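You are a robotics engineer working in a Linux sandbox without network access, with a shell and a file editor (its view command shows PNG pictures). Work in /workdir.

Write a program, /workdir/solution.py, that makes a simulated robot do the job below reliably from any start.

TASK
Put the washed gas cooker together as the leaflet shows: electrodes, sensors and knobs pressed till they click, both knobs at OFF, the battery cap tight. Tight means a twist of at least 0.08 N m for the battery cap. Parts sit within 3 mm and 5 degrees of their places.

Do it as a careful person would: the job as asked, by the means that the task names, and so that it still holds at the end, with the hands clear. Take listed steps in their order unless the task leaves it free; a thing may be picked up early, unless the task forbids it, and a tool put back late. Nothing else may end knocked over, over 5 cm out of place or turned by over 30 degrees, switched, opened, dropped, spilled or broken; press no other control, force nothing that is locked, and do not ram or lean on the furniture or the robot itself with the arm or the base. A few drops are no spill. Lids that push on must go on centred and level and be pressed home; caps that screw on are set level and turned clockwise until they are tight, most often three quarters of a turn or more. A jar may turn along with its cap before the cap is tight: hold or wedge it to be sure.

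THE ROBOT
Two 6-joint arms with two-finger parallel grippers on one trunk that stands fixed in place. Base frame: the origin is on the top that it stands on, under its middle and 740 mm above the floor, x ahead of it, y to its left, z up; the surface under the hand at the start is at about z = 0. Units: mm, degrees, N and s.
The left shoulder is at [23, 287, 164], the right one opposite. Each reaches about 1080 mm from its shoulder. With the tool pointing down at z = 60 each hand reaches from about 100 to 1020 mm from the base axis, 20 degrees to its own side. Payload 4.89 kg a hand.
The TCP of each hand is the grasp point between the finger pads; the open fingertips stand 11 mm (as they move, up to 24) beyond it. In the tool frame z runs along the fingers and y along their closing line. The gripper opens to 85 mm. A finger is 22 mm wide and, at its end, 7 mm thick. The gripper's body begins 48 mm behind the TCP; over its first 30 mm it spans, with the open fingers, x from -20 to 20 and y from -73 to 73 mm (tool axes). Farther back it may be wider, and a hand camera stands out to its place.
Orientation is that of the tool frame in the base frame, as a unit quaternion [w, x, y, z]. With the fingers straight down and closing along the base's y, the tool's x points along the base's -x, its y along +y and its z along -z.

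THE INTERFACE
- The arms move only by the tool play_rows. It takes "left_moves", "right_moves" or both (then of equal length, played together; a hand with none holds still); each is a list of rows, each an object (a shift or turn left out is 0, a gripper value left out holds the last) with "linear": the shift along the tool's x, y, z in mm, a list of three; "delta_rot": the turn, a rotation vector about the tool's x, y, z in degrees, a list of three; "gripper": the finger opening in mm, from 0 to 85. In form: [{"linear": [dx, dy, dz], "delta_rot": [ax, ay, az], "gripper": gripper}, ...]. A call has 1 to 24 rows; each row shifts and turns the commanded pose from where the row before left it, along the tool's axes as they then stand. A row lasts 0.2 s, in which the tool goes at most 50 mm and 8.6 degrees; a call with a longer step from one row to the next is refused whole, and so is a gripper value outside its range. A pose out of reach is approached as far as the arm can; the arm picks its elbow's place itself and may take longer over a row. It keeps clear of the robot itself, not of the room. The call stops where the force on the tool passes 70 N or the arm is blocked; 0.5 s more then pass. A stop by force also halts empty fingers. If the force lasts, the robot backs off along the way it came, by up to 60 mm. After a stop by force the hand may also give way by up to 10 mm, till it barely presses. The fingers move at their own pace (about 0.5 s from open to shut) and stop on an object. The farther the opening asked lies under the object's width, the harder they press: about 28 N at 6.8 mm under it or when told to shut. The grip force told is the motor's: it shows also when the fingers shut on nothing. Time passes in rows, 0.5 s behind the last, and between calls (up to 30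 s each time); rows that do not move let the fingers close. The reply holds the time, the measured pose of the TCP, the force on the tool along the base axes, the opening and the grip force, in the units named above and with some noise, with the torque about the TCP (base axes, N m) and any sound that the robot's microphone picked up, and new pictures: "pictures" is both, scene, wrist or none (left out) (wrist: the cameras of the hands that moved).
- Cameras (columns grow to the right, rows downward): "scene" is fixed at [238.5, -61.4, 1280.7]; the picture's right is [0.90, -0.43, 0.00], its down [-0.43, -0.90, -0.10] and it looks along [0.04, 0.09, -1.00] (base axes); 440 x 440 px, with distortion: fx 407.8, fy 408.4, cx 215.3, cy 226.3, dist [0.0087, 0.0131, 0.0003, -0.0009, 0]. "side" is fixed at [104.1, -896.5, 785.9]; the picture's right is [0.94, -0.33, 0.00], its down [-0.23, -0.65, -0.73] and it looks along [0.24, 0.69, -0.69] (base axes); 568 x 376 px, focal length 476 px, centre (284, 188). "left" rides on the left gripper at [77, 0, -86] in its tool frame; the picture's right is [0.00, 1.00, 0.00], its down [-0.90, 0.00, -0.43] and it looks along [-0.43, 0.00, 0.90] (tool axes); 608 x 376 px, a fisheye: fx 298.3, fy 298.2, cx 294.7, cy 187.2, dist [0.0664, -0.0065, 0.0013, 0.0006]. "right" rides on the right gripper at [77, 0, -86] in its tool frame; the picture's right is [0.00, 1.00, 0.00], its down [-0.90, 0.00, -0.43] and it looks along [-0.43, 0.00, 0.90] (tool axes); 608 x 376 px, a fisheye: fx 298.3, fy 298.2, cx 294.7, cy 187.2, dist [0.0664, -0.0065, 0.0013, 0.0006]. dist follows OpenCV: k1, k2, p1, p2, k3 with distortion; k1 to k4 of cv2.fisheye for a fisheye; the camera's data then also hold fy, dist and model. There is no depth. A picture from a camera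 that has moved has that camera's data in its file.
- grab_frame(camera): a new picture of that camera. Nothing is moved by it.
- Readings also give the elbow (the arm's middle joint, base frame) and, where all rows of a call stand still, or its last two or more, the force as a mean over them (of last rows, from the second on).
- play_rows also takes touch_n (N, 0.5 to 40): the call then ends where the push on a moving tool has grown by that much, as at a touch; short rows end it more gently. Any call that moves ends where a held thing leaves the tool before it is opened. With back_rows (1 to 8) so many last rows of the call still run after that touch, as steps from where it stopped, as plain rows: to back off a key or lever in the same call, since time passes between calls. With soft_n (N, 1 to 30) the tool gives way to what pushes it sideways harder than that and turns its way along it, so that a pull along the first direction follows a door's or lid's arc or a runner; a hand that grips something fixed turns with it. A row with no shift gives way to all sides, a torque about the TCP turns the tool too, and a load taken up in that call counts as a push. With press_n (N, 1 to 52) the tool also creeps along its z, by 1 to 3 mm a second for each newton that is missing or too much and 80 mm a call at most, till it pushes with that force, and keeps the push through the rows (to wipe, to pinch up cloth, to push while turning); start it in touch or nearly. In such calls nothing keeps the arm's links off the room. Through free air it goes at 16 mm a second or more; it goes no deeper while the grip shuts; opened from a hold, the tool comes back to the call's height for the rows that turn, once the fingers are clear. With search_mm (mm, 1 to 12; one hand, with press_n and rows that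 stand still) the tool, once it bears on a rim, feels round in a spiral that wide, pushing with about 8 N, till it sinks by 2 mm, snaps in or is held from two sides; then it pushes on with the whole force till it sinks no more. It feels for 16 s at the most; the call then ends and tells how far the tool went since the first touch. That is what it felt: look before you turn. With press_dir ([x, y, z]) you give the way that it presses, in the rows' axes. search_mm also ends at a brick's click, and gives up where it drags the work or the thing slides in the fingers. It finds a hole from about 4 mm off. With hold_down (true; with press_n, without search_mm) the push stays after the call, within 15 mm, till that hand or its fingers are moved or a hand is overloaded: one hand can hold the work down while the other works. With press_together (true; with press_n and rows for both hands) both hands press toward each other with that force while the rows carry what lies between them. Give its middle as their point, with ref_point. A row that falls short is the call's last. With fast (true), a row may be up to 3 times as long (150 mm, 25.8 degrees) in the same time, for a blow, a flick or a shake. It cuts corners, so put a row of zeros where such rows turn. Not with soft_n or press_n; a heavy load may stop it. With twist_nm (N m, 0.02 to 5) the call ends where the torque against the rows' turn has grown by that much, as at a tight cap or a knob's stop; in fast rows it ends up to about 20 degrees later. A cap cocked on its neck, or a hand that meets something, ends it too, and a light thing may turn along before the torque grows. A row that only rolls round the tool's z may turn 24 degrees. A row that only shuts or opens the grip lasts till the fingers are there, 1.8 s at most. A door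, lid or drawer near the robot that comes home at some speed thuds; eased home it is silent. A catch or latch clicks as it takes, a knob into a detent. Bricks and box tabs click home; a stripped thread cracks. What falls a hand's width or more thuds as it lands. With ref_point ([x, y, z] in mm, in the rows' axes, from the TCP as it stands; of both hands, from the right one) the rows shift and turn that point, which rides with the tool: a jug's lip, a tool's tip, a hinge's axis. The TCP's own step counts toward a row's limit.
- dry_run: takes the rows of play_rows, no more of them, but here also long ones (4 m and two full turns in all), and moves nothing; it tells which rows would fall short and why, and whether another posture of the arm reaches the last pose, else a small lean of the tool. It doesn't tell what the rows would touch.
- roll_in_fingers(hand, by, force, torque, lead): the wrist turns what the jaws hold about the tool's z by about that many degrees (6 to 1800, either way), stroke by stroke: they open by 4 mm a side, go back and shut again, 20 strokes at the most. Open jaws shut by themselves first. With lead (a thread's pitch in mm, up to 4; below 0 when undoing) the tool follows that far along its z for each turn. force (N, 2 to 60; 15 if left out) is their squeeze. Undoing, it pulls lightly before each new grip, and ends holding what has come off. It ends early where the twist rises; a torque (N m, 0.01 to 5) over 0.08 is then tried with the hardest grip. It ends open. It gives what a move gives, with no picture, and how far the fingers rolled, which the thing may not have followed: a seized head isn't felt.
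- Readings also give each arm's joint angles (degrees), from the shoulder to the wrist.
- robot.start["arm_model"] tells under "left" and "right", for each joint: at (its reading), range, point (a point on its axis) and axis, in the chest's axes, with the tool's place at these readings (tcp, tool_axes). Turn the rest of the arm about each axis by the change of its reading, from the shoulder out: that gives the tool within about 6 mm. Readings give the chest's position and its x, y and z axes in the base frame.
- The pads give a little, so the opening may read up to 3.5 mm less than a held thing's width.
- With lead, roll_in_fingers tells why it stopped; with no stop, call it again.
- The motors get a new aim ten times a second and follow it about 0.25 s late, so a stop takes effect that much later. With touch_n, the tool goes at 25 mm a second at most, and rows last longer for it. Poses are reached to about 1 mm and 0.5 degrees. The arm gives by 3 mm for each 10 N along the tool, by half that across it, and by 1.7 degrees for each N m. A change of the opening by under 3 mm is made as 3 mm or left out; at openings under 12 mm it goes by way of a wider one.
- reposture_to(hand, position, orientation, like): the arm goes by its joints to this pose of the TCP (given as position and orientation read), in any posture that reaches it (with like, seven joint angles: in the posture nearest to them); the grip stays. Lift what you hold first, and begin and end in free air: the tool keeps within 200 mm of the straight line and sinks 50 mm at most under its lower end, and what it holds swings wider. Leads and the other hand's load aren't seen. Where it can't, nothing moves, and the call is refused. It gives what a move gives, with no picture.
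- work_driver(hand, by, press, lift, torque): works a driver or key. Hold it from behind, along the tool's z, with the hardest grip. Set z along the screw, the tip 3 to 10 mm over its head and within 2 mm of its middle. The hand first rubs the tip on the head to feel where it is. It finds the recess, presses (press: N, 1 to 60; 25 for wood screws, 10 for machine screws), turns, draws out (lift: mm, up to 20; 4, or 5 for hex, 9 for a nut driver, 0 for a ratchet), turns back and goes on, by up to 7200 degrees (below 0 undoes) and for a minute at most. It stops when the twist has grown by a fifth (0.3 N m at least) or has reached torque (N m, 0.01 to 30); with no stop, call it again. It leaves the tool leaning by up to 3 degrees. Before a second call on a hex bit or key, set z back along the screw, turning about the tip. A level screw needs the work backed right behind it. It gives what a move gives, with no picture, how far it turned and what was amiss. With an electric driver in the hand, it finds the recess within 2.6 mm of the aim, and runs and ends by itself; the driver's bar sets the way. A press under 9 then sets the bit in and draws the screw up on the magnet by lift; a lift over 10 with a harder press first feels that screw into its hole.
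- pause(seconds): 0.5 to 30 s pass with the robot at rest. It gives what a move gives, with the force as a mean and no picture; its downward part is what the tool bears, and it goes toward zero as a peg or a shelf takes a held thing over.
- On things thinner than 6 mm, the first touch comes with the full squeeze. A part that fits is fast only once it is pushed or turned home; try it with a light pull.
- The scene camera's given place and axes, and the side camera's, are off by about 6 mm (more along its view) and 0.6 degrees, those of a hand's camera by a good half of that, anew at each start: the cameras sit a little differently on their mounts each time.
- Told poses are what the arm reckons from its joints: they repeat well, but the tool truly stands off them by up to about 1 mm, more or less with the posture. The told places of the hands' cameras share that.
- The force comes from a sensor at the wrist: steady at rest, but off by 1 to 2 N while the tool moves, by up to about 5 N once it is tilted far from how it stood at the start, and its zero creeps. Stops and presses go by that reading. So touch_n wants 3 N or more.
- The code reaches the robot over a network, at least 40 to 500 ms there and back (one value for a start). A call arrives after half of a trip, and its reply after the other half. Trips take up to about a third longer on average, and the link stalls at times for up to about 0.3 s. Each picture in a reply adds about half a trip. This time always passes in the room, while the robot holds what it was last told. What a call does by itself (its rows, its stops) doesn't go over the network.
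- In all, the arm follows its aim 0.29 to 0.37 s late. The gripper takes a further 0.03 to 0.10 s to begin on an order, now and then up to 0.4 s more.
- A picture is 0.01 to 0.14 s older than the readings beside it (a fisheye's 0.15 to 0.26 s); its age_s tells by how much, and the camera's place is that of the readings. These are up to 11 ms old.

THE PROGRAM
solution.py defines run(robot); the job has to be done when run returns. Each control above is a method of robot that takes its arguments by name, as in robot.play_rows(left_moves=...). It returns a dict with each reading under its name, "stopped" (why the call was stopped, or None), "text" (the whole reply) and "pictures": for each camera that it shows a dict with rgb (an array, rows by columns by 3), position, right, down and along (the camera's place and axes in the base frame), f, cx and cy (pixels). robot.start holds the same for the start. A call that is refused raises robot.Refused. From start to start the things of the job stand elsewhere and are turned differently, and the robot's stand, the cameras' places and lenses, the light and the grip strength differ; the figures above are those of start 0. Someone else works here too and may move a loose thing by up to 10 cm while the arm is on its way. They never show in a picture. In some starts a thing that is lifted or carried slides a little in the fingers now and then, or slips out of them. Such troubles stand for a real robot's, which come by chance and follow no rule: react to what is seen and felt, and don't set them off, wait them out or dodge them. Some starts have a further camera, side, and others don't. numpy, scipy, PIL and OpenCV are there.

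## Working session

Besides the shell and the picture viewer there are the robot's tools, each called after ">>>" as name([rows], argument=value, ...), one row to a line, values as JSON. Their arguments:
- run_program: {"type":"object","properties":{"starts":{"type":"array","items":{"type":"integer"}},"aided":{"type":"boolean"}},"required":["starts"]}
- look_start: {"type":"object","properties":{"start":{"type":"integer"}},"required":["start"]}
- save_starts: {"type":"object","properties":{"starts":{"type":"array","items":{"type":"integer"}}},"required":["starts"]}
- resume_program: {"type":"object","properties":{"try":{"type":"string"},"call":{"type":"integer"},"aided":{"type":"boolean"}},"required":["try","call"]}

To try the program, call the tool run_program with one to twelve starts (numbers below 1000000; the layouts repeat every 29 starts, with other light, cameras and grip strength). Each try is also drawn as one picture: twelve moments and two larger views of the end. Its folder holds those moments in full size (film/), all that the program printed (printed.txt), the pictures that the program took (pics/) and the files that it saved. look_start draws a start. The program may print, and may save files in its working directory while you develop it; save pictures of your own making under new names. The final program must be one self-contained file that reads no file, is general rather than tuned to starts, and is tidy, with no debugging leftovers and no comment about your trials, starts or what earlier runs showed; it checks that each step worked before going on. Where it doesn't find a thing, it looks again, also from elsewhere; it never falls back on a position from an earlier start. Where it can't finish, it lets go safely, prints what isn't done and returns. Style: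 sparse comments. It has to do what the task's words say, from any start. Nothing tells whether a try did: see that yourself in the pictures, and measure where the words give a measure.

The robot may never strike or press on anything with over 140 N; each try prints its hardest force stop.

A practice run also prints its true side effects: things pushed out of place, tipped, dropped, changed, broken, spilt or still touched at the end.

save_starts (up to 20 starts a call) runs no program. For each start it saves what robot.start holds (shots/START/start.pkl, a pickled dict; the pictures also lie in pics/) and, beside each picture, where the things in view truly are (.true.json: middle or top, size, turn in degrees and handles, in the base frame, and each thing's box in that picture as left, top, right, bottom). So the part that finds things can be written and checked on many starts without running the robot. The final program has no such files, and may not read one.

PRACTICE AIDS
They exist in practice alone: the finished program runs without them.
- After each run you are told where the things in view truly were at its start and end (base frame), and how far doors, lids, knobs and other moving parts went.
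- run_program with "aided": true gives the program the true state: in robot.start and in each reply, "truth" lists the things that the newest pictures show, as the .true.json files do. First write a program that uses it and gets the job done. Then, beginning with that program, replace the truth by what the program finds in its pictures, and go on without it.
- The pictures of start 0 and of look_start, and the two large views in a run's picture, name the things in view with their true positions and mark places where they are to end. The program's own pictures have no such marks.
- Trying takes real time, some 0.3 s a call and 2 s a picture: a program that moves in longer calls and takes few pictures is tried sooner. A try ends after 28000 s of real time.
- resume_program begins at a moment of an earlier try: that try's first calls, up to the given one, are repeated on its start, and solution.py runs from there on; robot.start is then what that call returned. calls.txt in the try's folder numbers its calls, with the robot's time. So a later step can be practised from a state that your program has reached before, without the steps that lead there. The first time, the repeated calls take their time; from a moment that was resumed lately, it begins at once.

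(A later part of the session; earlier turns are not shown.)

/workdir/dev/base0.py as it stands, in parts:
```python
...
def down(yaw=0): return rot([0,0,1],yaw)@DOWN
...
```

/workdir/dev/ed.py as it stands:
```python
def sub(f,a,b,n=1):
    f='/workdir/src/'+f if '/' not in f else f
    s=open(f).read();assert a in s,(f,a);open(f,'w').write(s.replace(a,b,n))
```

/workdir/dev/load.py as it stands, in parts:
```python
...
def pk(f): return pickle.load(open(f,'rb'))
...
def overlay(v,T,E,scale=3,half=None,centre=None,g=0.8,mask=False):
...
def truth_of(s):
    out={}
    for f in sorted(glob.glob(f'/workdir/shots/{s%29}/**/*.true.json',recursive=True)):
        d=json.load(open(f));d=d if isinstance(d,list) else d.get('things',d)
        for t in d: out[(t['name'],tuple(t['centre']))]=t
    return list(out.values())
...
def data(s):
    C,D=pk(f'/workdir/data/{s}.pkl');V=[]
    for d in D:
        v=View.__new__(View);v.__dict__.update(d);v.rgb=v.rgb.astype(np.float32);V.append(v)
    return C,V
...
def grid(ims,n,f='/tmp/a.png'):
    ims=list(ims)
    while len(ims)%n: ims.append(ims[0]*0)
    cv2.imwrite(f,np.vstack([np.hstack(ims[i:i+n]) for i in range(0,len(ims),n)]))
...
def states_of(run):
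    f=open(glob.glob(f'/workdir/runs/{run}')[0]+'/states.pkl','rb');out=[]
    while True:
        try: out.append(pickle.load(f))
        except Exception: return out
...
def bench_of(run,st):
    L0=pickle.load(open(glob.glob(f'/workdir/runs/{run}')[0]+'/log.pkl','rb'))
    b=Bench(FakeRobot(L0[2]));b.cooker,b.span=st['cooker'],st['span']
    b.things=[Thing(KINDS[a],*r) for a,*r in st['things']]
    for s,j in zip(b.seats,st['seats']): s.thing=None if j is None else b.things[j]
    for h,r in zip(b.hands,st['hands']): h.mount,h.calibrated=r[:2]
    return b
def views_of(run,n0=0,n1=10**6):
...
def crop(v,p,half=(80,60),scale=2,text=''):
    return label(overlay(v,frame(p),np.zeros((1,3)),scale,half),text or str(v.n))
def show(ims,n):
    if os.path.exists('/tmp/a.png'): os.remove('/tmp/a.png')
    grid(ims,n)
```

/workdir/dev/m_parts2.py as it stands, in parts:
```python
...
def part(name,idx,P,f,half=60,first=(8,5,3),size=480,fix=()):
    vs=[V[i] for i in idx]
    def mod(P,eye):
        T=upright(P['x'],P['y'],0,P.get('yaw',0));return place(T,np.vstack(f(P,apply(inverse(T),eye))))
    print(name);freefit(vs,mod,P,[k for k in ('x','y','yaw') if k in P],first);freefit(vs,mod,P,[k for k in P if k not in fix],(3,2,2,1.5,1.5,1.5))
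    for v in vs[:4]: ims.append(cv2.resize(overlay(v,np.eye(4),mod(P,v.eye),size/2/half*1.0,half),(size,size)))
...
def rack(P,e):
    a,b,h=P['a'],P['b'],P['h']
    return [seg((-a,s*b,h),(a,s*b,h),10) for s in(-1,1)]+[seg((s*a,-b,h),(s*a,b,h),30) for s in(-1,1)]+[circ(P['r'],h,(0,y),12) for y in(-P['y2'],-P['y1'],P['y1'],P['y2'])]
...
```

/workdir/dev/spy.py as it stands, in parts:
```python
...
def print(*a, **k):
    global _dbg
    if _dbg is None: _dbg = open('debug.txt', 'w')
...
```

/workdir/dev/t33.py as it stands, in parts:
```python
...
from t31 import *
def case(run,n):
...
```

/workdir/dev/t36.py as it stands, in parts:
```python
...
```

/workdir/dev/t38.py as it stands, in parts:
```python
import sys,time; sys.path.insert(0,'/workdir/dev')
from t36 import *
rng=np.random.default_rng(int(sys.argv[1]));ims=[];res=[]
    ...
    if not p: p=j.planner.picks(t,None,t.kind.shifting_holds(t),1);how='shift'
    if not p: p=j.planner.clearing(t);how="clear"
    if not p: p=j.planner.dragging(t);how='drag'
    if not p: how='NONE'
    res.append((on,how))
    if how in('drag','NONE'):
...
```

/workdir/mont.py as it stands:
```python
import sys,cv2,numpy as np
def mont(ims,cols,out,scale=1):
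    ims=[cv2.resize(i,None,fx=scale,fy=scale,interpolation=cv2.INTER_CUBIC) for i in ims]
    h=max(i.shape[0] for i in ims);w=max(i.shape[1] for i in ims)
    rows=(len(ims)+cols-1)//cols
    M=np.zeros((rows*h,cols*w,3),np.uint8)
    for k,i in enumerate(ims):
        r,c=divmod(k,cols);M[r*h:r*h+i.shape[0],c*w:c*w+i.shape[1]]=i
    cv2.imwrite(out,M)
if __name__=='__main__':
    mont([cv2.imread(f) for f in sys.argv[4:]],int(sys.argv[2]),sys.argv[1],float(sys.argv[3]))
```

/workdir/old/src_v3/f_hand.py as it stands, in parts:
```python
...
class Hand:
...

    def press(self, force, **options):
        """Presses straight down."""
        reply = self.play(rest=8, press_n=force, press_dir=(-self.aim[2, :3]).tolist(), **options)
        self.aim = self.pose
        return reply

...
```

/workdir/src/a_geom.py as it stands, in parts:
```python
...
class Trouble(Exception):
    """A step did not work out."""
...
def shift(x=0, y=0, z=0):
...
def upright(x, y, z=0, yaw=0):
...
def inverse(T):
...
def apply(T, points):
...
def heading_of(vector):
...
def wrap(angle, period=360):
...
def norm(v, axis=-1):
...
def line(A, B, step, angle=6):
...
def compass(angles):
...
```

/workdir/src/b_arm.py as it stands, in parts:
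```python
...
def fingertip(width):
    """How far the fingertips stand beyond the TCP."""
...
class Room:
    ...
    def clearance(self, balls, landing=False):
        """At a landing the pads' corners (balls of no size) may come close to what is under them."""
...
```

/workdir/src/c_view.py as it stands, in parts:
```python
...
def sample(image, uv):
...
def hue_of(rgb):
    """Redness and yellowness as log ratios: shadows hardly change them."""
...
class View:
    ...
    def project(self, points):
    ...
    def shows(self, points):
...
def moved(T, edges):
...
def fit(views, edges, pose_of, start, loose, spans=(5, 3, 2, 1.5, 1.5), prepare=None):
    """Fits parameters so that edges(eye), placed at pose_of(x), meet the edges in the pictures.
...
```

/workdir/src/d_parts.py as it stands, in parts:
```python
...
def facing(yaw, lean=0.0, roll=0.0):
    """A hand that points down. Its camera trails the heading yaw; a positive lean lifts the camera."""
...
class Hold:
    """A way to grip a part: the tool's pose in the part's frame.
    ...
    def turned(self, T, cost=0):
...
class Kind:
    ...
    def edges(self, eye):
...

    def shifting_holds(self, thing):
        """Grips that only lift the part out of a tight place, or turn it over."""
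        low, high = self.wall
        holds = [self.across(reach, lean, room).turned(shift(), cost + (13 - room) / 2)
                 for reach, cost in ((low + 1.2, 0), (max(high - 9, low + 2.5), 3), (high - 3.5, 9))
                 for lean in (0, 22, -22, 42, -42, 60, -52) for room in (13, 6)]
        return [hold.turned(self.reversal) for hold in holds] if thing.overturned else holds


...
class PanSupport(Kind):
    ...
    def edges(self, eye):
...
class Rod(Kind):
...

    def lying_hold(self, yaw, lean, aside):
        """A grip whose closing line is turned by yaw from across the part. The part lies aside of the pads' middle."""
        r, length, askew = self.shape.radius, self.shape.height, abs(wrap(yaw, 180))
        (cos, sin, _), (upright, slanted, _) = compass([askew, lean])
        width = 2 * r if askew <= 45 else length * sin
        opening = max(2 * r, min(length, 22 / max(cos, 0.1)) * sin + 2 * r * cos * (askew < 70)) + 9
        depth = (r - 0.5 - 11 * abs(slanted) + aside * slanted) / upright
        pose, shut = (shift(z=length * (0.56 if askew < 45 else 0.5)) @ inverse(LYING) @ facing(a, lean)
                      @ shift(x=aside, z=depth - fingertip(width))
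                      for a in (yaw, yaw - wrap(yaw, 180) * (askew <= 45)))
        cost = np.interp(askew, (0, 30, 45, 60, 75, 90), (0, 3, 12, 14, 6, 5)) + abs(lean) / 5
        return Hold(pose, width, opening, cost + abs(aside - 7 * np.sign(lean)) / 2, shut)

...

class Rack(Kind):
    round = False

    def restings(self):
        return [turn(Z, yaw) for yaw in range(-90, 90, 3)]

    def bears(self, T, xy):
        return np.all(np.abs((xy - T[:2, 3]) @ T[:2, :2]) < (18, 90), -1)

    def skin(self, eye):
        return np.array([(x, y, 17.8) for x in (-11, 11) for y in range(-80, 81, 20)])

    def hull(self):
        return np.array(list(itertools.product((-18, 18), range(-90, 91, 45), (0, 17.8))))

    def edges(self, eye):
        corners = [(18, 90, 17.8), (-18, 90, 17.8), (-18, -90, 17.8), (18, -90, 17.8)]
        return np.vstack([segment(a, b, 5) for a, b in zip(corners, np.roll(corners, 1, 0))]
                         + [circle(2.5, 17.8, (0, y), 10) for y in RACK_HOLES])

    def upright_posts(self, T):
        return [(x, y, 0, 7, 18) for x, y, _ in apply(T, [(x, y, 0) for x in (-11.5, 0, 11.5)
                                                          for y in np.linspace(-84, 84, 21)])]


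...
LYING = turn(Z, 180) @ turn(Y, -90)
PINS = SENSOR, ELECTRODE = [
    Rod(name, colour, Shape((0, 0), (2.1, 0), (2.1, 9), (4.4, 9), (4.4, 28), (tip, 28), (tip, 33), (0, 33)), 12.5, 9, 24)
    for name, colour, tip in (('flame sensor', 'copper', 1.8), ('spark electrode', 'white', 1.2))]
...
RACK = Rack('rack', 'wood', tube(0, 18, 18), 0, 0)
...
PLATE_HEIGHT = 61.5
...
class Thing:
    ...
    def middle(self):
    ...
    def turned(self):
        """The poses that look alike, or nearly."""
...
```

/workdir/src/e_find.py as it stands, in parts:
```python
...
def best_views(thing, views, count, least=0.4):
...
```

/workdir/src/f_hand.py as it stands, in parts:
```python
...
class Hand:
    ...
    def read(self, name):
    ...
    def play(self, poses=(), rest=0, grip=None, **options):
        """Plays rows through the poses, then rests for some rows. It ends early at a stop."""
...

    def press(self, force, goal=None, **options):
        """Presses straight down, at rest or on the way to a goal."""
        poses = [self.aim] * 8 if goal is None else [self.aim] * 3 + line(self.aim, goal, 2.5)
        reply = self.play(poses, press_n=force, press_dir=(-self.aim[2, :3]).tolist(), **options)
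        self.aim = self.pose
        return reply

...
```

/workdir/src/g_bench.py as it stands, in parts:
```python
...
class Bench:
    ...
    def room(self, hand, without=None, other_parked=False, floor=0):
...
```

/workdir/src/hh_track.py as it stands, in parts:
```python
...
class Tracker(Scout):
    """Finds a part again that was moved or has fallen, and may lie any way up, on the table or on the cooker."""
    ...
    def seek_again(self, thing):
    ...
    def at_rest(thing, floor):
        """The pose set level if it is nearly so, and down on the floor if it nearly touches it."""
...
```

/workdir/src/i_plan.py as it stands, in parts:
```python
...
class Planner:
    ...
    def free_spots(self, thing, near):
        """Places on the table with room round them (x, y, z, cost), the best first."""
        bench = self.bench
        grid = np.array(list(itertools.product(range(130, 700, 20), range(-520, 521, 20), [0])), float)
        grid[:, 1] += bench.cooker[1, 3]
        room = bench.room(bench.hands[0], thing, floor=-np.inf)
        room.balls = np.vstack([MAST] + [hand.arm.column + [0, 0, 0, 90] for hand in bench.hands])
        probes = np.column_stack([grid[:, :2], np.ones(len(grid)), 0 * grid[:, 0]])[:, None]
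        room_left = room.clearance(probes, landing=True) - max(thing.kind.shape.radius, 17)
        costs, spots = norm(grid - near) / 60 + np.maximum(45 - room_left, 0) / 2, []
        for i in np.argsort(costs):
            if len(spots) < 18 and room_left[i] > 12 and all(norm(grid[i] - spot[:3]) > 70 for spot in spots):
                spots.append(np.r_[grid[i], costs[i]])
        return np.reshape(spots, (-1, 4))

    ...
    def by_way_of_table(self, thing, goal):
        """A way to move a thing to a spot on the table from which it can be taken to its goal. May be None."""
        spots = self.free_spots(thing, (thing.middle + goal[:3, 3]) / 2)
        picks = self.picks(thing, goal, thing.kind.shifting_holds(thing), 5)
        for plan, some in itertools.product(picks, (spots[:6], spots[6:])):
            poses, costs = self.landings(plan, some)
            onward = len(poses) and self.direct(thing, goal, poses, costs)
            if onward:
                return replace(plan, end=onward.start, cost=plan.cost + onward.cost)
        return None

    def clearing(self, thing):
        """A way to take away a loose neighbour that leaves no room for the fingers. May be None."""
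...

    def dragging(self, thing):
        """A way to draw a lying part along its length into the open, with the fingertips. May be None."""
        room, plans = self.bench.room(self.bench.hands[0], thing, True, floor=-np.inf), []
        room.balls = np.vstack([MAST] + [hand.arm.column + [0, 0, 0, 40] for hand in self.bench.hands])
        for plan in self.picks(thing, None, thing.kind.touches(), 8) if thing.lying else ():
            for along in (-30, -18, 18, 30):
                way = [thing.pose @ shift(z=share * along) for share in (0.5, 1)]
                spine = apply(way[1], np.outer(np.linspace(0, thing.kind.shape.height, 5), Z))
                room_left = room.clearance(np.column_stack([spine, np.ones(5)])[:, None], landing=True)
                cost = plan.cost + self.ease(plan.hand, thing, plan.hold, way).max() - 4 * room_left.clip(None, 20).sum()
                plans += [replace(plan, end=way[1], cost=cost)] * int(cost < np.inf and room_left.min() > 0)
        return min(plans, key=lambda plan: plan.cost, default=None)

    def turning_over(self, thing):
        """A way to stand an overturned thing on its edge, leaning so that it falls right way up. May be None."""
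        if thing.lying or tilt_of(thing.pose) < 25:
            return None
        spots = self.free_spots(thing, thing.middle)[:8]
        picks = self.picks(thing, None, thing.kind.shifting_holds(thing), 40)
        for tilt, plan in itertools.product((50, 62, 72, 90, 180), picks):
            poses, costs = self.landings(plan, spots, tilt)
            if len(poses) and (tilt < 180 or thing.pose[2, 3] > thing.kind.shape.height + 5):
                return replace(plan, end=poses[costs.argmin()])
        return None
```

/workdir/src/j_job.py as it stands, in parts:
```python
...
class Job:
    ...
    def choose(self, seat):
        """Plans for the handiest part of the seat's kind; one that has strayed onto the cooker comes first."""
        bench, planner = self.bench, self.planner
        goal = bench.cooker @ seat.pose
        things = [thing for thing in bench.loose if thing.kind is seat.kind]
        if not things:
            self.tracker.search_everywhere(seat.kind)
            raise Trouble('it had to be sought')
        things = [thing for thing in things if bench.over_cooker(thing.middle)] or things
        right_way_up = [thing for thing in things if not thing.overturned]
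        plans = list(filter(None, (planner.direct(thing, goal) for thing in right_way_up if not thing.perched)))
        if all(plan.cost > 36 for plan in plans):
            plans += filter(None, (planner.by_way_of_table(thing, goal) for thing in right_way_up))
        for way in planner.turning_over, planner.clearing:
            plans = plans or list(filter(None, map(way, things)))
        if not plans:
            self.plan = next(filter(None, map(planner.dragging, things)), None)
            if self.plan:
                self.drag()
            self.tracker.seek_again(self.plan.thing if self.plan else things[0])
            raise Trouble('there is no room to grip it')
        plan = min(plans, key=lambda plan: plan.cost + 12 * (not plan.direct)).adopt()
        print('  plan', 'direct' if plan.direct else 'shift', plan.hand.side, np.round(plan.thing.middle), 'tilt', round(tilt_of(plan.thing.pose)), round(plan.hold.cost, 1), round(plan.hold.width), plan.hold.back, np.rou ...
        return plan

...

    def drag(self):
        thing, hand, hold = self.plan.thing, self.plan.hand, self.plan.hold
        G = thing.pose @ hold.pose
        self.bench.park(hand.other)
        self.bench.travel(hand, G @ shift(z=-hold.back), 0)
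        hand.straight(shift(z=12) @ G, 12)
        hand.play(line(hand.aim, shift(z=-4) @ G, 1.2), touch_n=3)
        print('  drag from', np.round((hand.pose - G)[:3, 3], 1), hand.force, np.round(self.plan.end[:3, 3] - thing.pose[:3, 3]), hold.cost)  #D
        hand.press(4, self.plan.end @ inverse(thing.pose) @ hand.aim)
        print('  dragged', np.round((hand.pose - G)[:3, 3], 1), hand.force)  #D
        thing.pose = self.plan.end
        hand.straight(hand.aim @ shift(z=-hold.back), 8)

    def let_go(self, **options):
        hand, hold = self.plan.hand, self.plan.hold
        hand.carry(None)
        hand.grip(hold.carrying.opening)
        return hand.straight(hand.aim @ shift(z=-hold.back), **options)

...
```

```bash
cd /workdir; cat > /tmp/e.py <<'E'
import sys; sys.path.insert(0,'/workdir/dev')
from ed import sub
def cut(f,a,b,new=''):
    f='/workdir/src/'+f;s=open(f).read();i=s.index(a);j=s.index(b,i);open(f,'w').write(s[:i]+new+s[j:])
cut('d_parts.py','    def lying_hold(self','class Rack(Kind)','''    def lying_hold(self, yaw, lean, aside, room=9):
        """A grip whose closing line is turned by yaw from across the part. The part lies aside of the pads' middle."""
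        r, length, askew = self.shape.radius, self.shape.height, abs(wrap(yaw, 180))
        (cos, sin, _), (upright, slanted, _) = compass([askew, lean])
        width = 2 * r if askew <= 45 else length * sin
        opening = max(2 * r, min(length, 22 / max(cos, 0.1)) * sin + 2 * r * cos * (askew < 70)) + room
        depth = (r - 0.5 - 11 * abs(slanted) + aside * slanted) / upright
        pose, shut = (shift(z=length * (0.56 if askew < 45 else 0.5)) @ inverse(LYING) @ facing(a, lean)
                      @ shift(x=aside, z=depth - fingertip(width))
                      for a in (yaw, yaw - wrap(yaw, 180) * (askew <= 45)))
        cost = np.interp(askew, (0, 30, 45, 60, 75, 90), (0, 3, 12, 14, 6, 5)) + abs(lean) / 5 + (9 - room)
        return Hold(pose, width, opening, cost + abs(aside - 7 * np.sign(lean)) / 2, shut)

    def shifting_holds(self, thing, rng=None):
        """A lying part may be lifted across its width, by its ends, or askew. With rng, the grips are drawn at
        random from all that would do."""
        if not thing.lying:
            return super().shifting_holds(thing)
        askew = [(0, 0), (0, 5), (15, 7), (30, 7), (42, 7), (55, 7)]
        across = askew + [(0, 12), (15, 0), (30, 12)]
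        by_ends = [(0, 0), (0, 4.5), (0, 8), (10, 5), (10, -2), (25, 7), (42, 8), (55, 8)]
        styles = {0: across, 15: askew, 30: askew, 45: askew[:4], 60: askew[:2], 75: askew[:2], 90: by_ends}
        grips = [(yaw, *style) for yaw in range(0, 360, 15) for lean, aside in styles[abs(wrap(yaw, 180))]
                 for style in {(lean, aside), (-lean, -aside)}]
        if rng:
            drawn = np.column_stack([rng.uniform(0, 360, 1500), rng.normal(0, 16, 1500), rng.uniform(-14, 14, 1500)])
            grips = [(*grip, 5.5) for grip in drawn if self.grasps(*grip)]
        holds = [self.lying_hold(*grip) for grip in grips]
        return holds + [hold.turned(shift(x=self.shape.radius - 2), 10) for hold in holds if thing.perched]

    def grasps(self, yaw, lean, aside):
        """Whether both pads would meet the lying part."""
        askew = abs(wrap(yaw, 180))
        swing = np.cos(np.radians(askew)) * self.shape.height / 2 * (askew > 45)
        lift = 11 * abs(np.sin(np.radians(lean))) - (aside - swing * np.sign(lean)) * np.sin(np.radians(lean))
        return abs(aside) + swing < (14 - askew / 6 if askew <= 45 else 10) and lift < self.shape.radius - 1.5


''')
sub('d_parts.py','''    def shifting_holds(self, thing):
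        """Grips that only''','''    def shifting_holds(self, thing, rng=None):
        """Grips that only''')
sub('d_parts.py','''    def shifting_holds(self, thing):
''','''    def shifting_holds(self, thing, rng=None):
''',5)
cut('i_plan.py','    def dragging(self, thing):','    def turning_over(self')
cut('j_job.py','    def drag(self):','    def let_go(self')
cut('j_job.py','            self.plan = next(filter(None, map(planner.dragging','            raise Trouble(\'there is no room','''            self.tracker.seek_again(things[0])
''')
sub('f_hand.py','''    def press(self, force, goal=None, **options):
        """Presses straight down, at rest or on the way to a goal."""
        poses = [self.aim] * 8 if goal is None else [self.aim] * 3 + line(self.aim, goal, 2.5)
        reply = self.play(poses, press_n=force,''','''    def press(self, force, **options):
        """Presses straight down."""
        reply = self.play(rest=8, press_n=force,''')
sub('i_plan.py','''        picks = self.picks(thing, goal, thing.kind.shifting_holds(thing), 5)
''','''        picks = self.picks(thing, goal, thing.kind.shifting_holds(thing), 5)
        if thing.lying and not picks:
            picks = self.picks(thing, goal, thing.kind.shifting_holds(thing, self.bench.rng), 5)
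''')
s=open('dev/t38.py').read()
s=s.replace('''    if not p: p=j.planner.clearing(t);how="clear"
    if not p: p=j.planner.dragging(t);how='drag'
''','''    if not p: p=j.planner.clearing(t);how="clear"
    for k in range(3):
        if not p: p=j.planner.picks(t,None,t.kind.shifting_holds(t,b.rng),1);how='drag'
''');open('dev/t38.py','w').write(s)
E
python3 /tmp/e.py; cat > dev/t37.py <<'E'
import sys,time; sys.path.insert(0,'/workdir/dev')
from t36 import *
for a in sys.argv[1:]:
    run,n=a.split(':');j,seat=case(run,int(n));b=j.bench
    for t in b.loose:
        if t.kind is seat.kind and t.lying:
            t.pose=Tracker.at_rest(t,0 if t.middle[2]<50 else PLATE_HEIGHT);t0=time.time()
            P=j.planner.picks(t,None,t.kind.shifting_holds(t),5);t1=time.time();print(a,t.middle.round(1),len(P),[round(p.cost) for p in P],round(t1-t0,1))
            for k in range(0 if P else 3):
                H=t.kind.shifting_holds(t,b.rng);P=j.planner.picks(t,None,H,5);print('  random',len(H),[(round(p.cost),round(p.hold.width)) for p in P],round(time.time()-t1,1))
E
python3 dev/t37.py 018_start13:86 020_start13:59 020_start13:66 020_start13:73 020_start13:80; awk '/^== 5 small spill ring 0 # 144/,/^== 19/' runs/020_start3/debug.txt | cut -c1-130
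```

```text
018_start13:86 [246.9 261.8   4.4] 0 [] 3.0
  random 474 [] 6.3
  random 512 [] 13.5
  random 476 [] 20.5
018_start13:86 [199.2 240.    4.4] 5 [16, 16, 17, 17, 18] 1.0
020_start13:59 [247.4 261.    4.4] 0 [] 2.8
  random 474 [] 5.8
  random 512 [] 12.8
  random 476 [] 19.6
020_start13:66 [248.1 261.4   4.4] 0 [] 2.9
  random 474 [] 6.5
  random 512 [] 13.5
  random 476 [] 20.3
020_start13:73 [247.  266.3   4.4] 0 [] 3.1
  random 474 [] 7.0
  random 512 [] 14.4
  random 476 [] 21.0
020_start13:80 [248.2 262.7   4.4] 0 [] 3.2
  random 474 [] 6.6
  random 512 [] 13.8
  random 476 [] 20.3
== 5 small spill ring 0 # 144 446.3
  plan direct right [ 370. -357.    7.] tilt 0 0 5 85 [  46. -171.  -12.] 16.3 [ 472. -101.   61.] 0
  look [ 369.3 -357.9    0. ] [1.1 0. ] 0.44  False
   #147 play_rows {'touch_n': 5} stopped in row 5 (right hand): the force on the tool changed by as much as was asked; the command
  at [-0.   0.2 -5.2] [ 0.  -1.1  0.3]
  found small spill ring [ 371. -359.    7.] 0 0.49
  missing [] 3
small spill ring: the fingers met something
== 5 small spill ring 1 # 151 464.3
  plan direct right [ 371. -359.    7.] tilt 0 0 5 85 [  68. -163.  -11.] 16.4 [ 472. -101.   61.] 0
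  look [ 369.4 -359.     0. ] [1.4 0. ] 0.45  False
  at [0.3 0.1 0.4] [ 0.1 -0.6  0.4]
  shut [-0.1  0.1 -1.7] [-3.1 -0.3  5.5] 14.4
  lifted [ 0.4 -0.4 -0.7] 7.7 84
  hang [ 0.  -0.2 -8.2  5.5  2.   0.1] 0.51 7.7
  cooker [-0.2 -0.3 -0.8] [-0.02  0.01  0.29] 0.55 0.58
   #159 play_rows {'touch_n': 4} stopped in row 13 (right hand): the force on the tool changed by as much as was asked; the comman
  down [0.8 0.8 7.9] [-1.1 -1.7  0.7] 7.7 False
  pressed [0.6 1.  7.1] [-1.4 -1.6  7.1] 7.7 False
  hang [ 0.1  0.2 -1.2  4.4  1.6  0.2] 0.52 7.7
   #162 play_rows {'press_n': 9, 'press_dir': [0.00034012584656324674, -0.6660444364414831, 0.745911987435351], 'search_mm': 3} st
  searched [3.4 3.2 7.5] [-0.9 -3.7  1.2] 7.7 False
  hang [-0.   0.   0.   6.4  1.2  0.7] 0.58 7.7
  cooker [-0.9 -1.6  0. ] [-0.03  0.02 -0.01] 0.67 0.56
   #166 play_rows {'touch_n': 4} stopped in row 9 (right hand): the force on the tool changed by as much as was asked; the command
  down [ 0.6  0.7 20.6] [ 1.5  1.3 -1.1] 7.7 False
  pressed [ 0.4  0.9 14.4] [ 1.2 -0.5  0.7] 7.7 False
  hang [0.  0.2 0.8 5.7 1.2 0.6] 0.6 7.7
   #169 play_rows {'press_n': 9, 'press_dir': [0.0017480509232205982, -0.662822952408065, 0.7487741168597015], 'search_mm': 3} Non
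  searched [6.5 3.9 7. ] [-0.4 10.2  7.4] 7.7 False
  hang [-0.   0.1  1.   6.   1.9  1. ] 0.59 7.7
  cooker [-0.9 -1.5  0.3] [-0.01  0.01 -0.03] 0.68 0.57
   #173 play_rows {'touch_n': 4} stopped in row 11 (right hand): the force on the tool changed by as much as was asked; the comman
  down [ 0.2  0.3 12.4] [-0.9 -1.5  0.9] 7.9 False
  pressed [ 0.   0.3 10.2] [-1.8 -1.7  3. ] 7.9 False
  hang [-0.1 -0.1  3.2 -4.3 -1.1  0.2] 0.52 7.9
   #176 play_rows {'press_n': 9, 'press_dir': [0.0010646686118882809, -0.6613473261208037, 0.7500790496431758], 'search_mm': 3} No
  searched [0.4 9.3 2.4] [ 6.4 -0.4  6.9] 7.7 False
  cooker [-1.  -1.3  0.1] [0.   0.01 0.04] 0.69 0.74
  seated [-1.1 -0.1  1. ] [ 2.4 -0.9 -0. ] 0.63 0.9
== 19 battery cap 0 # 178 557.7
```

```bash
cd /workdir; awk '/^== 19 battery cap 0 # 112/,/^== 4/' runs/020_start3/debug.txt | cut -c1-130; grep "found knob bezel" runs/020_start3/debug.txt; cat > /tmp/t.py <<'E'
import sys; sys.path.insert(0,'/workdir/dev')
from t33 import *
ims=[crop(v,(370,-357,7),(150,110),1.3) for v in views_of('020_start3',144,153)[:3:2]]
V=[v for v in views_of('018_start13',86,130) if v.shows(np.array([[247.,262,4]]))[0]];V.sort(key=lambda v:norm(v.eye-[247,262,4])+2*norm(v.eye[:2]-[247,262]))
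j,seat=case('018_start13',86);rack=[t for t in j.bench.things if t.kind is RACK][0];pin=[t for t in j.bench.loose if t.kind is ELECTRODE][0]
for v in V[:2]:
    E=np.vstack([moved(t.pose,t.edges(apply(inverse(t.pose),v.eye)))[::3] for t in(rack,pin)])
    ims.append(cv2.resize(overlay(v,np.eye(4),E,4,(60,44),(247,262,4)),ims[0].shape[1::-1]))
show(ims,2);print(apply(inverse(rack.pose)@pin.pose,[(0,0,0),(0,0,9),(0,0,28),(0,0,33)]).round(1))
E
python3 /tmp/t.py
```

```text
== 19 battery cap 0 # 112 370.5
  look [473.  -99.2  61.5] [1.7 0. ] 0.63  False
  at [-0.  -0.  -0.3] [-0.7 -1.   0.7]
  shut [-0.1  0.  -1.9] [-0.4 -2.1  3.3] 7.9
   #117 play_rows {'touch_n': 10} stopped in row 9 (right hand): the force on the tool changed by as much as was asked; the comman
  lifted [1.5 1.3 0.2] 6.0 29
   #120 play_rows {'touch_n': 3} stopped in row 5 (right hand): the force on the tool changed by as much as was asked; the command
  set down [ 0.1 -0.6  7. ] [-1.1 -2.1 -1.7] 5.5
== 19 battery cap 1 # 122 393.0
== 4 large spill ring 0 # 122 393.0
  found knob bezel [ 357. -424.    4.] 0 0.71
  found knob bezel [ 93. 145.   4.] 0 0.71
[[-20.9  63.9   4.4]
 [-22.7  72.7   4.4]
 [-26.6  91.3   4.4]
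 [-27.6  96.2   4.4]]
```

View /tmp/a.png

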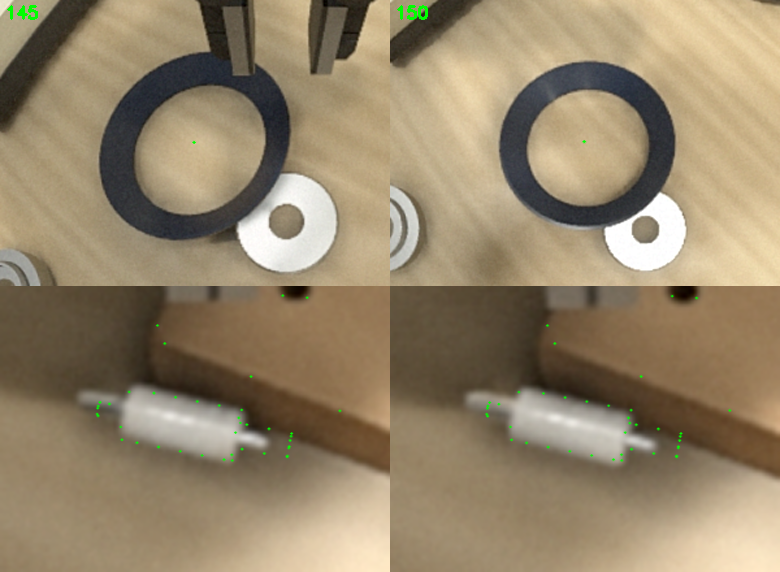

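```bash
cd /workdir; cat > /tmp/e.py <<'E'
import sys; sys.path.insert(0,'/workdir/dev')
from ed import sub
sub('i_plan.py','''        probes = np.column_stack([grid[:, :2], np.ones(len(grid)), 0 * grid[:, 0]])[:, None]
        room_left = room.clearance(probes, landing=True) - max(thing.kind.shape.radius, 17)
''','''        probes = np.column_stack([grid, np.full(len(grid), max(thing.kind.shape.radius, 17) + 20)])
        room_left = room.clearance(probes[:, None]) + 20
''')
E
python3 /tmp/e.py; cat > dev/t39.py <<'E'
import sys; sys.path.insert(0,'/workdir/dev')
from load import *
# both directions for lying pins: saves the profiles for trying stem measures
out=[]
for run in sorted(glob.glob('/workdir/runs/018_start*'))+['020_start4','020_start6','020_start13','017_start1','017_start2']:
    run=run.split('/')[-1];s=int(run.split('start')[1]);S=states_of(run);n0=S[0][0];b=bench_of(run,S[0][3])
    V=views_of(run,0,n0+60 if s!=13 else 130);tr=[t for t in truth_of(s) if 'sensor' in t['name'] or 'electrode' in t['name']]
    for t in b.things:
        if t.kind in PINS and t.lying:
            m=[x for x in tr if norm(np.array(x['centre'][:2])-t.middle[:2])<8]
            if not m: continue
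            d=wrap(heading_of(t.pose[:3,2])-m[0]['yaw'])
            vs=[v for v in V if v.n<=n0 or (s==13 and t.middle[0]>240 and t.middle[1]>250)]
            for v in best_views(t,vs,3 if s!=13 else 8):
                pair=[]
                for T in(t.pose,t.pose@t.kind.reversal):
                    mid=shift(*t.middle);x,met,_=fit([v],t.kind.edges,lambda x:mid@upright(x[0],x[1],0,x[2])@inverse(mid)@T,np.zeros(3),(3,3,8),(4,3,2,1.5))
                    T=mid@upright(x[0],x[1],0,x[2])@inverse(mid)@T
                    spots=np.array([[(0,y,z) for y in np.arange(-6,6.1,.75)] for z in np.arange(-3,12,.8)])
                    pair.append((met,sample(v.rgb,v.project(apply(T,spots))),norm((apply(T,Z*16.5)-m[0]['centre'])[:2])))
                out.append((run,t.kind.name,t.middle.round(),d,norm(v.eye-t.middle),pair))
            print(run,t.kind.name,t.middle.round(),round(d),[round(p[2],1) for p in pair])
pickle.dump(out,open('/tmp/stems.pk','wb'))
E
python3 dev/t39.py | awk '{print $1,$(NF-2),$(NF-1),$NF}' | tr '\n' ';'
```

```text
018_start10 -179 [np.float64(0.9), np.float64(4.1)];018_start10 90 [np.float64(0.8), np.float64(4.7)];018_start11 100 [np.float64(0.6), np.float64(4.4)];018_start11 179 [np.float64(1.8), np.float64(5.5)];018_start12 180 [np.float64(0.6), np.float64(4.3)];018_start12 -180 [np.float64(0.5), np.float64(3.7)];018_start13 176 [np.float64(1.7), np.float64(3.2)];018_start13 -87 [np.float64(4.0), np.float64(0.4)];018_start14 -179 [np.float64(1.2), np.float64(2.5)];018_start14 -180 [np.float64(0.8), np.float64(4.5)];018_start15 178 [np.float64(1.5), np.float64(3.0)];018_start15 178 [np.float64(1.2), np.float64(4.6)];018_start16 -94 [np.float64(0.7), np.float64(4.4)];018_start16 179 [np.float64(0.4), np.float64(3.8)];018_start3 -180 [np.float64(0.4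), np.float64(3.7)];018_start3 179 [np.float64(0.6), np.float64(3.5)];018_start5 -180 [np.float64(0.8), np.float64(3.4)];018_start5 179 [np.float64(1.2), np.float64(3.5)];018_start7 -180 [np.float64(1.9), np.float64(5.0)];018_start7 179 [np.float64(0.7), np.float64(4.4)];018_start8 179 [np.float64(1.6), np.float64(1.7)];018_start9 180 [np.float64(1.2), np.float64(4.8)];018_start9 180 [np.float64(1.0), np.float64(3.5)];020_start4 -179 [np.float64(1.0), np.float64(3.8)];020_start4 178 [np.float64(0.3), np.float64(3.9)];020_start6 179 [np.float64(1.0), np.float64(4.5)];020_start6 -179 [np.float64(0.7), np.float64(3.6)];020_start13 178 [np.float64(1.8), np.float64(5.0)];020_start13 -88 [np.float64(3.3), np.float64(1.4)];017_start1 177 [np.float64(1.7), np.float64(5.3)];017_start1 178 [np.float64(1.0), np.float64(5.0)];017_start2 179 [np.float64(0.9), np.float64(3.6)];017_start2 -180 [np.float64(0.7), np.float64(3.4)];
```

```bash
cd /workdir; cat > /tmp/t.py <<'E'
import sys; sys.path.insert(0,'/workdir/dev')
from load import *
D=pk('/tmp/stems.pk');zs=np.arange(-3,12,.8)
def tones(rgb): return np.column_stack([3*hue_of(rgb),np.log(rgb.mean(1)+10)])
def old(P):
    t=tones(P[(zs>.5)&(zs<3.5)].mean(0));return norm(t-np.linspace(t[:3].mean(0),t[-3:].mean(0),len(t)))[6:11].mean()
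def ridge(P,lo=.5,hi=3.5):
    t=tones(P[(zs>lo)&(zs<hi)].mean(0));c=t[7:10].mean(0);return np.sqrt(max((c-t[1:4].mean(0))@(c-t[-4:-1].mean(0)),0))
def ends(P):
    a,b=tones(P[(zs>.8)&(zs<3.5)].mean(0)),tones(P[(zs<-1.2)].mean(0));d=a-b
    return norm(d[7:10].mean(0)-(d[:3].mean(0)+d[-3:].mean(0))/2)
def both(P): return min(old(P),ends(P))
def geo(P): return (ridge(P)+ends(P))/2
for f in(old,ridge,ends,both,geo):
    m=[]
    for run,name,mid,d,far,pair in D:
        g,w=pair if pair[0][2]<pair[1][2] or abs(wrap(d-180))<10 else pair[::-1]
        m.append((f(g[1])-f(w[1]),g[0]-w[0],run[4:]+name[0]))
    a=np.array([x[:2] for x in m]);s=a[:,0]+a[:,1]*.8
    print(f.__name__,len(m),'wrong',(a[:,0]<0).sum(),(s<0).sum(),'pct',np.percentile(s,[2,5,15,50]).round(2),[(x[2],round(v,2)) for x,v in zip(m,s) if v<.03])
print(np.percentile(a[:,1],[2,5,15,50]).round(2))
E
python3 /tmp/t.py | sed 's/np.float64//g;s/np.float32//g'
```

```text
old 108 wrong 9 7 pct [-0.22 -0.    0.16  0.36] [('start13s', (-0.01)), ('start9f', (-0.09)), ('start9s', (-0.99)), ('start13s', (0.0)), ('start13s', (-0.23)), ('start13s', (-0.0)), ('start13s', (-0.18)), ('start13s', (-0.28))]
ridge 108 wrong 3 2 pct [0.05 0.12 0.24 0.4 ] [('start13f', (-0.0)), ('start9f', (-0.16))]
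ends 108 wrong 3 3 pct [-0.04  0.08  0.2   0.36] [('start14f', (-0.09)), ('start14f', (-0.4)), ('start9f', (-0.06))]
both 108 wrong 1 1 pct [0.08 0.13 0.2  0.37] [('start9f', (-0.06))]
geo 108 wrong 3 2 pct [0.09 0.12 0.22 0.38] [('start14f', (-0.14)), ('start9f', (-0.11))]
[-0.02 -0.    0.04  0.13]
```

```bash
cd /workdir && wc -l src/*.py && cat build.sh && cat src/e_find.py
```

```text
    93 src/a_geom.py
   197 src/b_arm.py
   196 src/c_view.py
   451 src/d_parts.py
   179 src/e_find.py
   149 src/f_hand.py
    87 src/g_bench.py
   201 src/h_scout.py
   148 src/hh_track.py
   157 src/i_plan.py
   342 src/j_job.py
  2200 total
#!/bin/bash
cd /workdir; cat src/*.py "$@" > solution.py; python3 -m py_compile solution.py


# ---------------------------------------------------------------- finding things

class Chart:
    """A patch of the table as a grid: rows along x, columns along y."""

    def __init__(self, low, high, pitch):
        self.pitch = pitch
        self.xy = np.stack(np.meshgrid(*(np.arange(a, b, pitch) for a, b in zip(low, high)), indexing='ij'), -1)

    def points(self, z):
        return np.dstack([self.xy, np.full(self.xy.shape[:2], z)])

    def picture(self, view, z, window=np.s_[:, :]):
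        """What a view shows on a level plane, and where it is not hidden."""
        uv = view.project(self.points(z)[window])
        return sample(view.rgb, uv), cv2.erode(sample(view.free, uv), np.ones((5, 5), np.uint8))

    def stamp(self, points, values, size):
        """A correlation kernel that holds the values at the points."""
        half = int(size / self.pitch) + 2
        kernel = np.zeros((2 * half + 1, 2 * half + 1), np.float32)
        np.add.at(kernel, tuple((points[:, :2] / self.pitch + half).round().astype(int).T), values)
        return kernel


def correlate(image, kernel):
    return cv2.filter2D(image.astype(np.float32), -1, kernel, borderType=cv2.BORDER_CONSTANT)


def slopes(image, blur):
    image = cv2.GaussianBlur(image, (0, 0), blur)
    return np.stack([cv2.Sobel(image, cv2.CV_32F, 0, 1), cv2.Sobel(image, cv2.CV_32F, 1, 0)]) / 8


def find_cooker(views, low, high, pitch):
    """Seeks the pale plate with its two burner discs; gives its pose and how well it matches."""
    chart = Chart(np.array(low) - 230, np.array(high) + 230, pitch)
    outline = np.vstack([segment(a, b, 3) for a, b in zip(PLATE, np.roll(PLATE, -1, 0))])
    rims = np.vstack([circle(b.disc.radius, 0, b.centre[:2]) for b in BURNERS])
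    inward, warmer, seen = 0, 0, 0
    for view in views:
        rgb, free = chart.picture(view, PLATE_HEIGHT)
        pale, warm = slopes(np.log(rgb[..., 2] + 10), 1.2), slopes(hue_of(rgb).sum(-1), 1.2)
        inward, warmer = (total + free * g / (norm(g, 0) + soft)
                          for total, g, soft in ((inward, pale, 0.03), (warmer, warm, 0.015)))
        seen = seen + free
    inward, warmer = (total / np.maximum(seen, 1) ** 0.5 for total in (inward, warmer))
    best, edge = (-1, None), int(230 / pitch)
    for yaw in np.arange(-16, 16.1, 2):
        score = 0
        for field, edges, sign in ((inward, outline, 1), (warmer, outline, -1), (warmer, rims, -1)):
            edges = moved(turn(Z, yaw), edges)
            normals = sign * np.cross(Z, edges[:, 3:]) / len(edges) / 3
            score = score + sum(correlate(field[i], chart.stamp(edges, normals[:, i], 250)) for i in (0, 1))
        score = score[edge:-edge, edge:-edge]
        if score.max() > best[0]:
            spot = chart.xy[edge:-edge, edge:-edge].reshape(-1, 2)[score.argmax()]
            best = score.max(), upright(*spot, PLATE_HEIGHT, yaw)
    return best[::-1]


def sharpness(eye, points):
    return np.interp(norm(points - eye), (120, 330, 440), (3, 1, 0))


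class Search:
    """Seeks parts in a patch of the table, in several views at once."""

    def __init__(self, views, low, high, planes=PLANES):
        self.views, self.planes = views, planes
        self.charts = {pitch: Chart(low, high, pitch) for pitch in (1, 2)}
        self.fields = {}

    def field(self, z, pitch):
        """Edge directions on a level plane, as cosine and sine of the doubled angle; off-plane edges fade."""
        if (z, pitch) not in self.fields:
            chart = self.charts[pitch]
            total = np.zeros((3, *chart.xy.shape[:2]), np.float32)
            for view in self.views:
                first, last = ((view.eye[:2] + d - chart.xy[0, 0]) // pitch for d in (-310, 310))
                window = tuple(slice(int(max(a, 0)), int(max(b, 0))) for a, b in zip(first, last))
                if chart.xy[window].size:
                    rgb, free = chart.picture(view, z, window)
                    tones = np.dstack([np.log(rgb.mean(-1) + 10), hue_of(rgb) * np.float32(2)])
                    a, b = slopes(tones, 0.8)
                    strength = (a * a + b * b).sum(-1) + 0.05 ** 2
                    weight = free * sharpness(view.eye, chart.points(z)[window])
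                    total[:, *window] += weight * np.stack([(a * a - b * b).sum(-1), (2 * a * b).sum(-1), strength]) / strength
            self.fields[z, pitch] = total[:2] / (total[2] + 0.15)
        return self.fields[z, pitch]

    def candidates(self, kind, restings, allowed, count):
        """The poses at which the outline of a part, resting in one of the given ways, matches best."""
        pitch = 1 if kind.shape.radius < 10 else 2
        chart = self.charts[pitch]
        best, which = np.zeros(chart.xy.shape[:2]), np.zeros(chart.xy.shape[:2], int)
        for index, T in enumerate(restings):
            edges = moved(T, kind.outline(apply(inverse(T), 1e4 * Z)))
            a, b = edges[:, 3], edges[:, 4]
            levels = self.planes[np.abs(edges[:, 2:3] - self.planes).argmin(1)]
            score = 0
            for z in set(levels):
                for field, values in zip(self.field(z, pitch), (b * b - a * a, -2 * a * b)):
                    kernel = chart.stamp(edges, values * (levels == z), np.abs(edges[:, :2]).max())
                    score = score + correlate(field, kernel)
            score = score / (a * a + b * b).sum()
            best, which = np.maximum(score, best), np.where(score > best, index, which)
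        best, poses = best * allowed(chart.xy), []
        for _ in range(count):
            i = np.unravel_index(best.argmax(), best.shape)
            poses.append(shift(*chart.xy[i]) @ restings[which[i]])
            cv2.circle(best, (int(i[1]), int(i[0])), 12 // pitch, 0, -1)
        return poses


def tone_of(view, points):
    points = points[view.shows(points)]
    if len(points) < 4:
        return np.full(3, np.nan)
    rgb = sample(view.rgb, view.project(points))
    return np.median(np.column_stack([hue_of(rgb), np.log(rgb.mean(1) + 10)]), 0)


def colour_match(kind, T, view, ground=None):
    """How well a part's colours, taken against the wood round it, suit its kind."""
    middle = apply(T, Z * kind.shape.height / 2)
    if ground is None:
        ground = tone_of(view, circle(max(kind.shape.radius, 12) + 10, 0, middle[:2], 32)[:, :3])
    misfits = [(tone_of(view, apply(T, points)) - ground - COLOURS[colour][0]) / COLOURS[colour][1]
               for colour, points in kind.patches(apply(inverse(T), view.eye))]
    return np.nan_to_num(np.exp(-0.75 * np.mean(np.square(misfits))))


def stem_contrast(view, T):
    """How much the end of a lying pin's stem stands out. Its other end is shorter, and would leave this spot bare."""
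    spots = np.array([[(0, y, z) for y in np.arange(-6, 6.1, 0.75)] for z in (0.8, 1.6, 2.4, 3.2)])
    rgb = sample(view.rgb, view.project(apply(T, spots))).mean(0)
    tones = np.column_stack([3 * hue_of(rgb), np.log(rgb.mean(1) + 10)])
    return norm(tones - np.linspace(tones[:3].mean(0), tones[-3:].mean(0), len(tones)))[6:11].mean()


def best_views(thing, views, count, least=0.4):
    probes = apply(thing.pose, thing.kind.hull())
    worth = [sharpness(v.eye, thing.middle) * max(v.shows(probes).mean() - least, 0) for v in views]
    return [views[i] for i in np.argsort(worth)[::-1][:count] if worth[i] > 0.3 * max(worth)]


def judge(thing, views, spans=(4, 3, 2, 1.5)):
    """Fits a resting part to the best views of it; gives the pose and a score, or no score if none shows it."""
    kind, T, views = thing.kind, thing.pose, best_views(thing, views, 3)
    if not views:
        return T, None
    middle, results = shift(*thing.middle), []
    for start in [T, T @ kind.reversal] if thing.lying else [T]:
        def pose_of(x):
            return middle @ upright(x[0], x[1], 0, x[2]) @ inverse(middle) @ start

        x, met, _ = fit(views, thing.edges, pose_of, np.zeros(3),
                        (3, 3, 8 if thing.lying or not kind.round else 0.001), spans)
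        colours = [colour_match(kind, pose_of(x), view) for view in views]
        score = met * ((max(colours) + np.mean(colours)) / 2) ** 0.5
        stem = np.mean([stem_contrast(view, pose_of(x)) for view in views]) if kind in PINS else 0
        results.append((score + stem, pose_of(x), score))
    judge.last = [r[0] for r in results], met, colours  #D
    return max(results, key=lambda result: result[0])[1:]


def line_up_knob(view, T):
    """Turns a knob's pose so that its x lies along the white line; also tells how well the line was seen."""
    angles = np.arange(0, 360, 3)
    rays = compass(angles)[:, None] * np.arange(7, 16)[:, None] + 24 * Z
    light = sample(view.rgb, view.project(apply(T, rays))).mean((1, 2))
    light = sum(weight * np.roll(light, k) for k, weight in ((-8, -1.5), (-1, 1), (0, 1), (1, 1), (8, -1.5)))
    middle = T @ turn(Z, angles[light.argmax()]) @ shift(x=9, z=24)
    sides = np.vstack([segment((-6.5, y, 0), (6.5, y, 0), 0.5) for y in (-2, 2)])
    middle, met, seen = refine([view], lambda eye: sides, middle, (0, 2, 0, 0, 0, 30), (4, 3, 2, 1.5, 1.5, 1.5))
    return T @ turn(Z, heading_of((inverse(T) @ middle)[:3, 0])), met * seen
```

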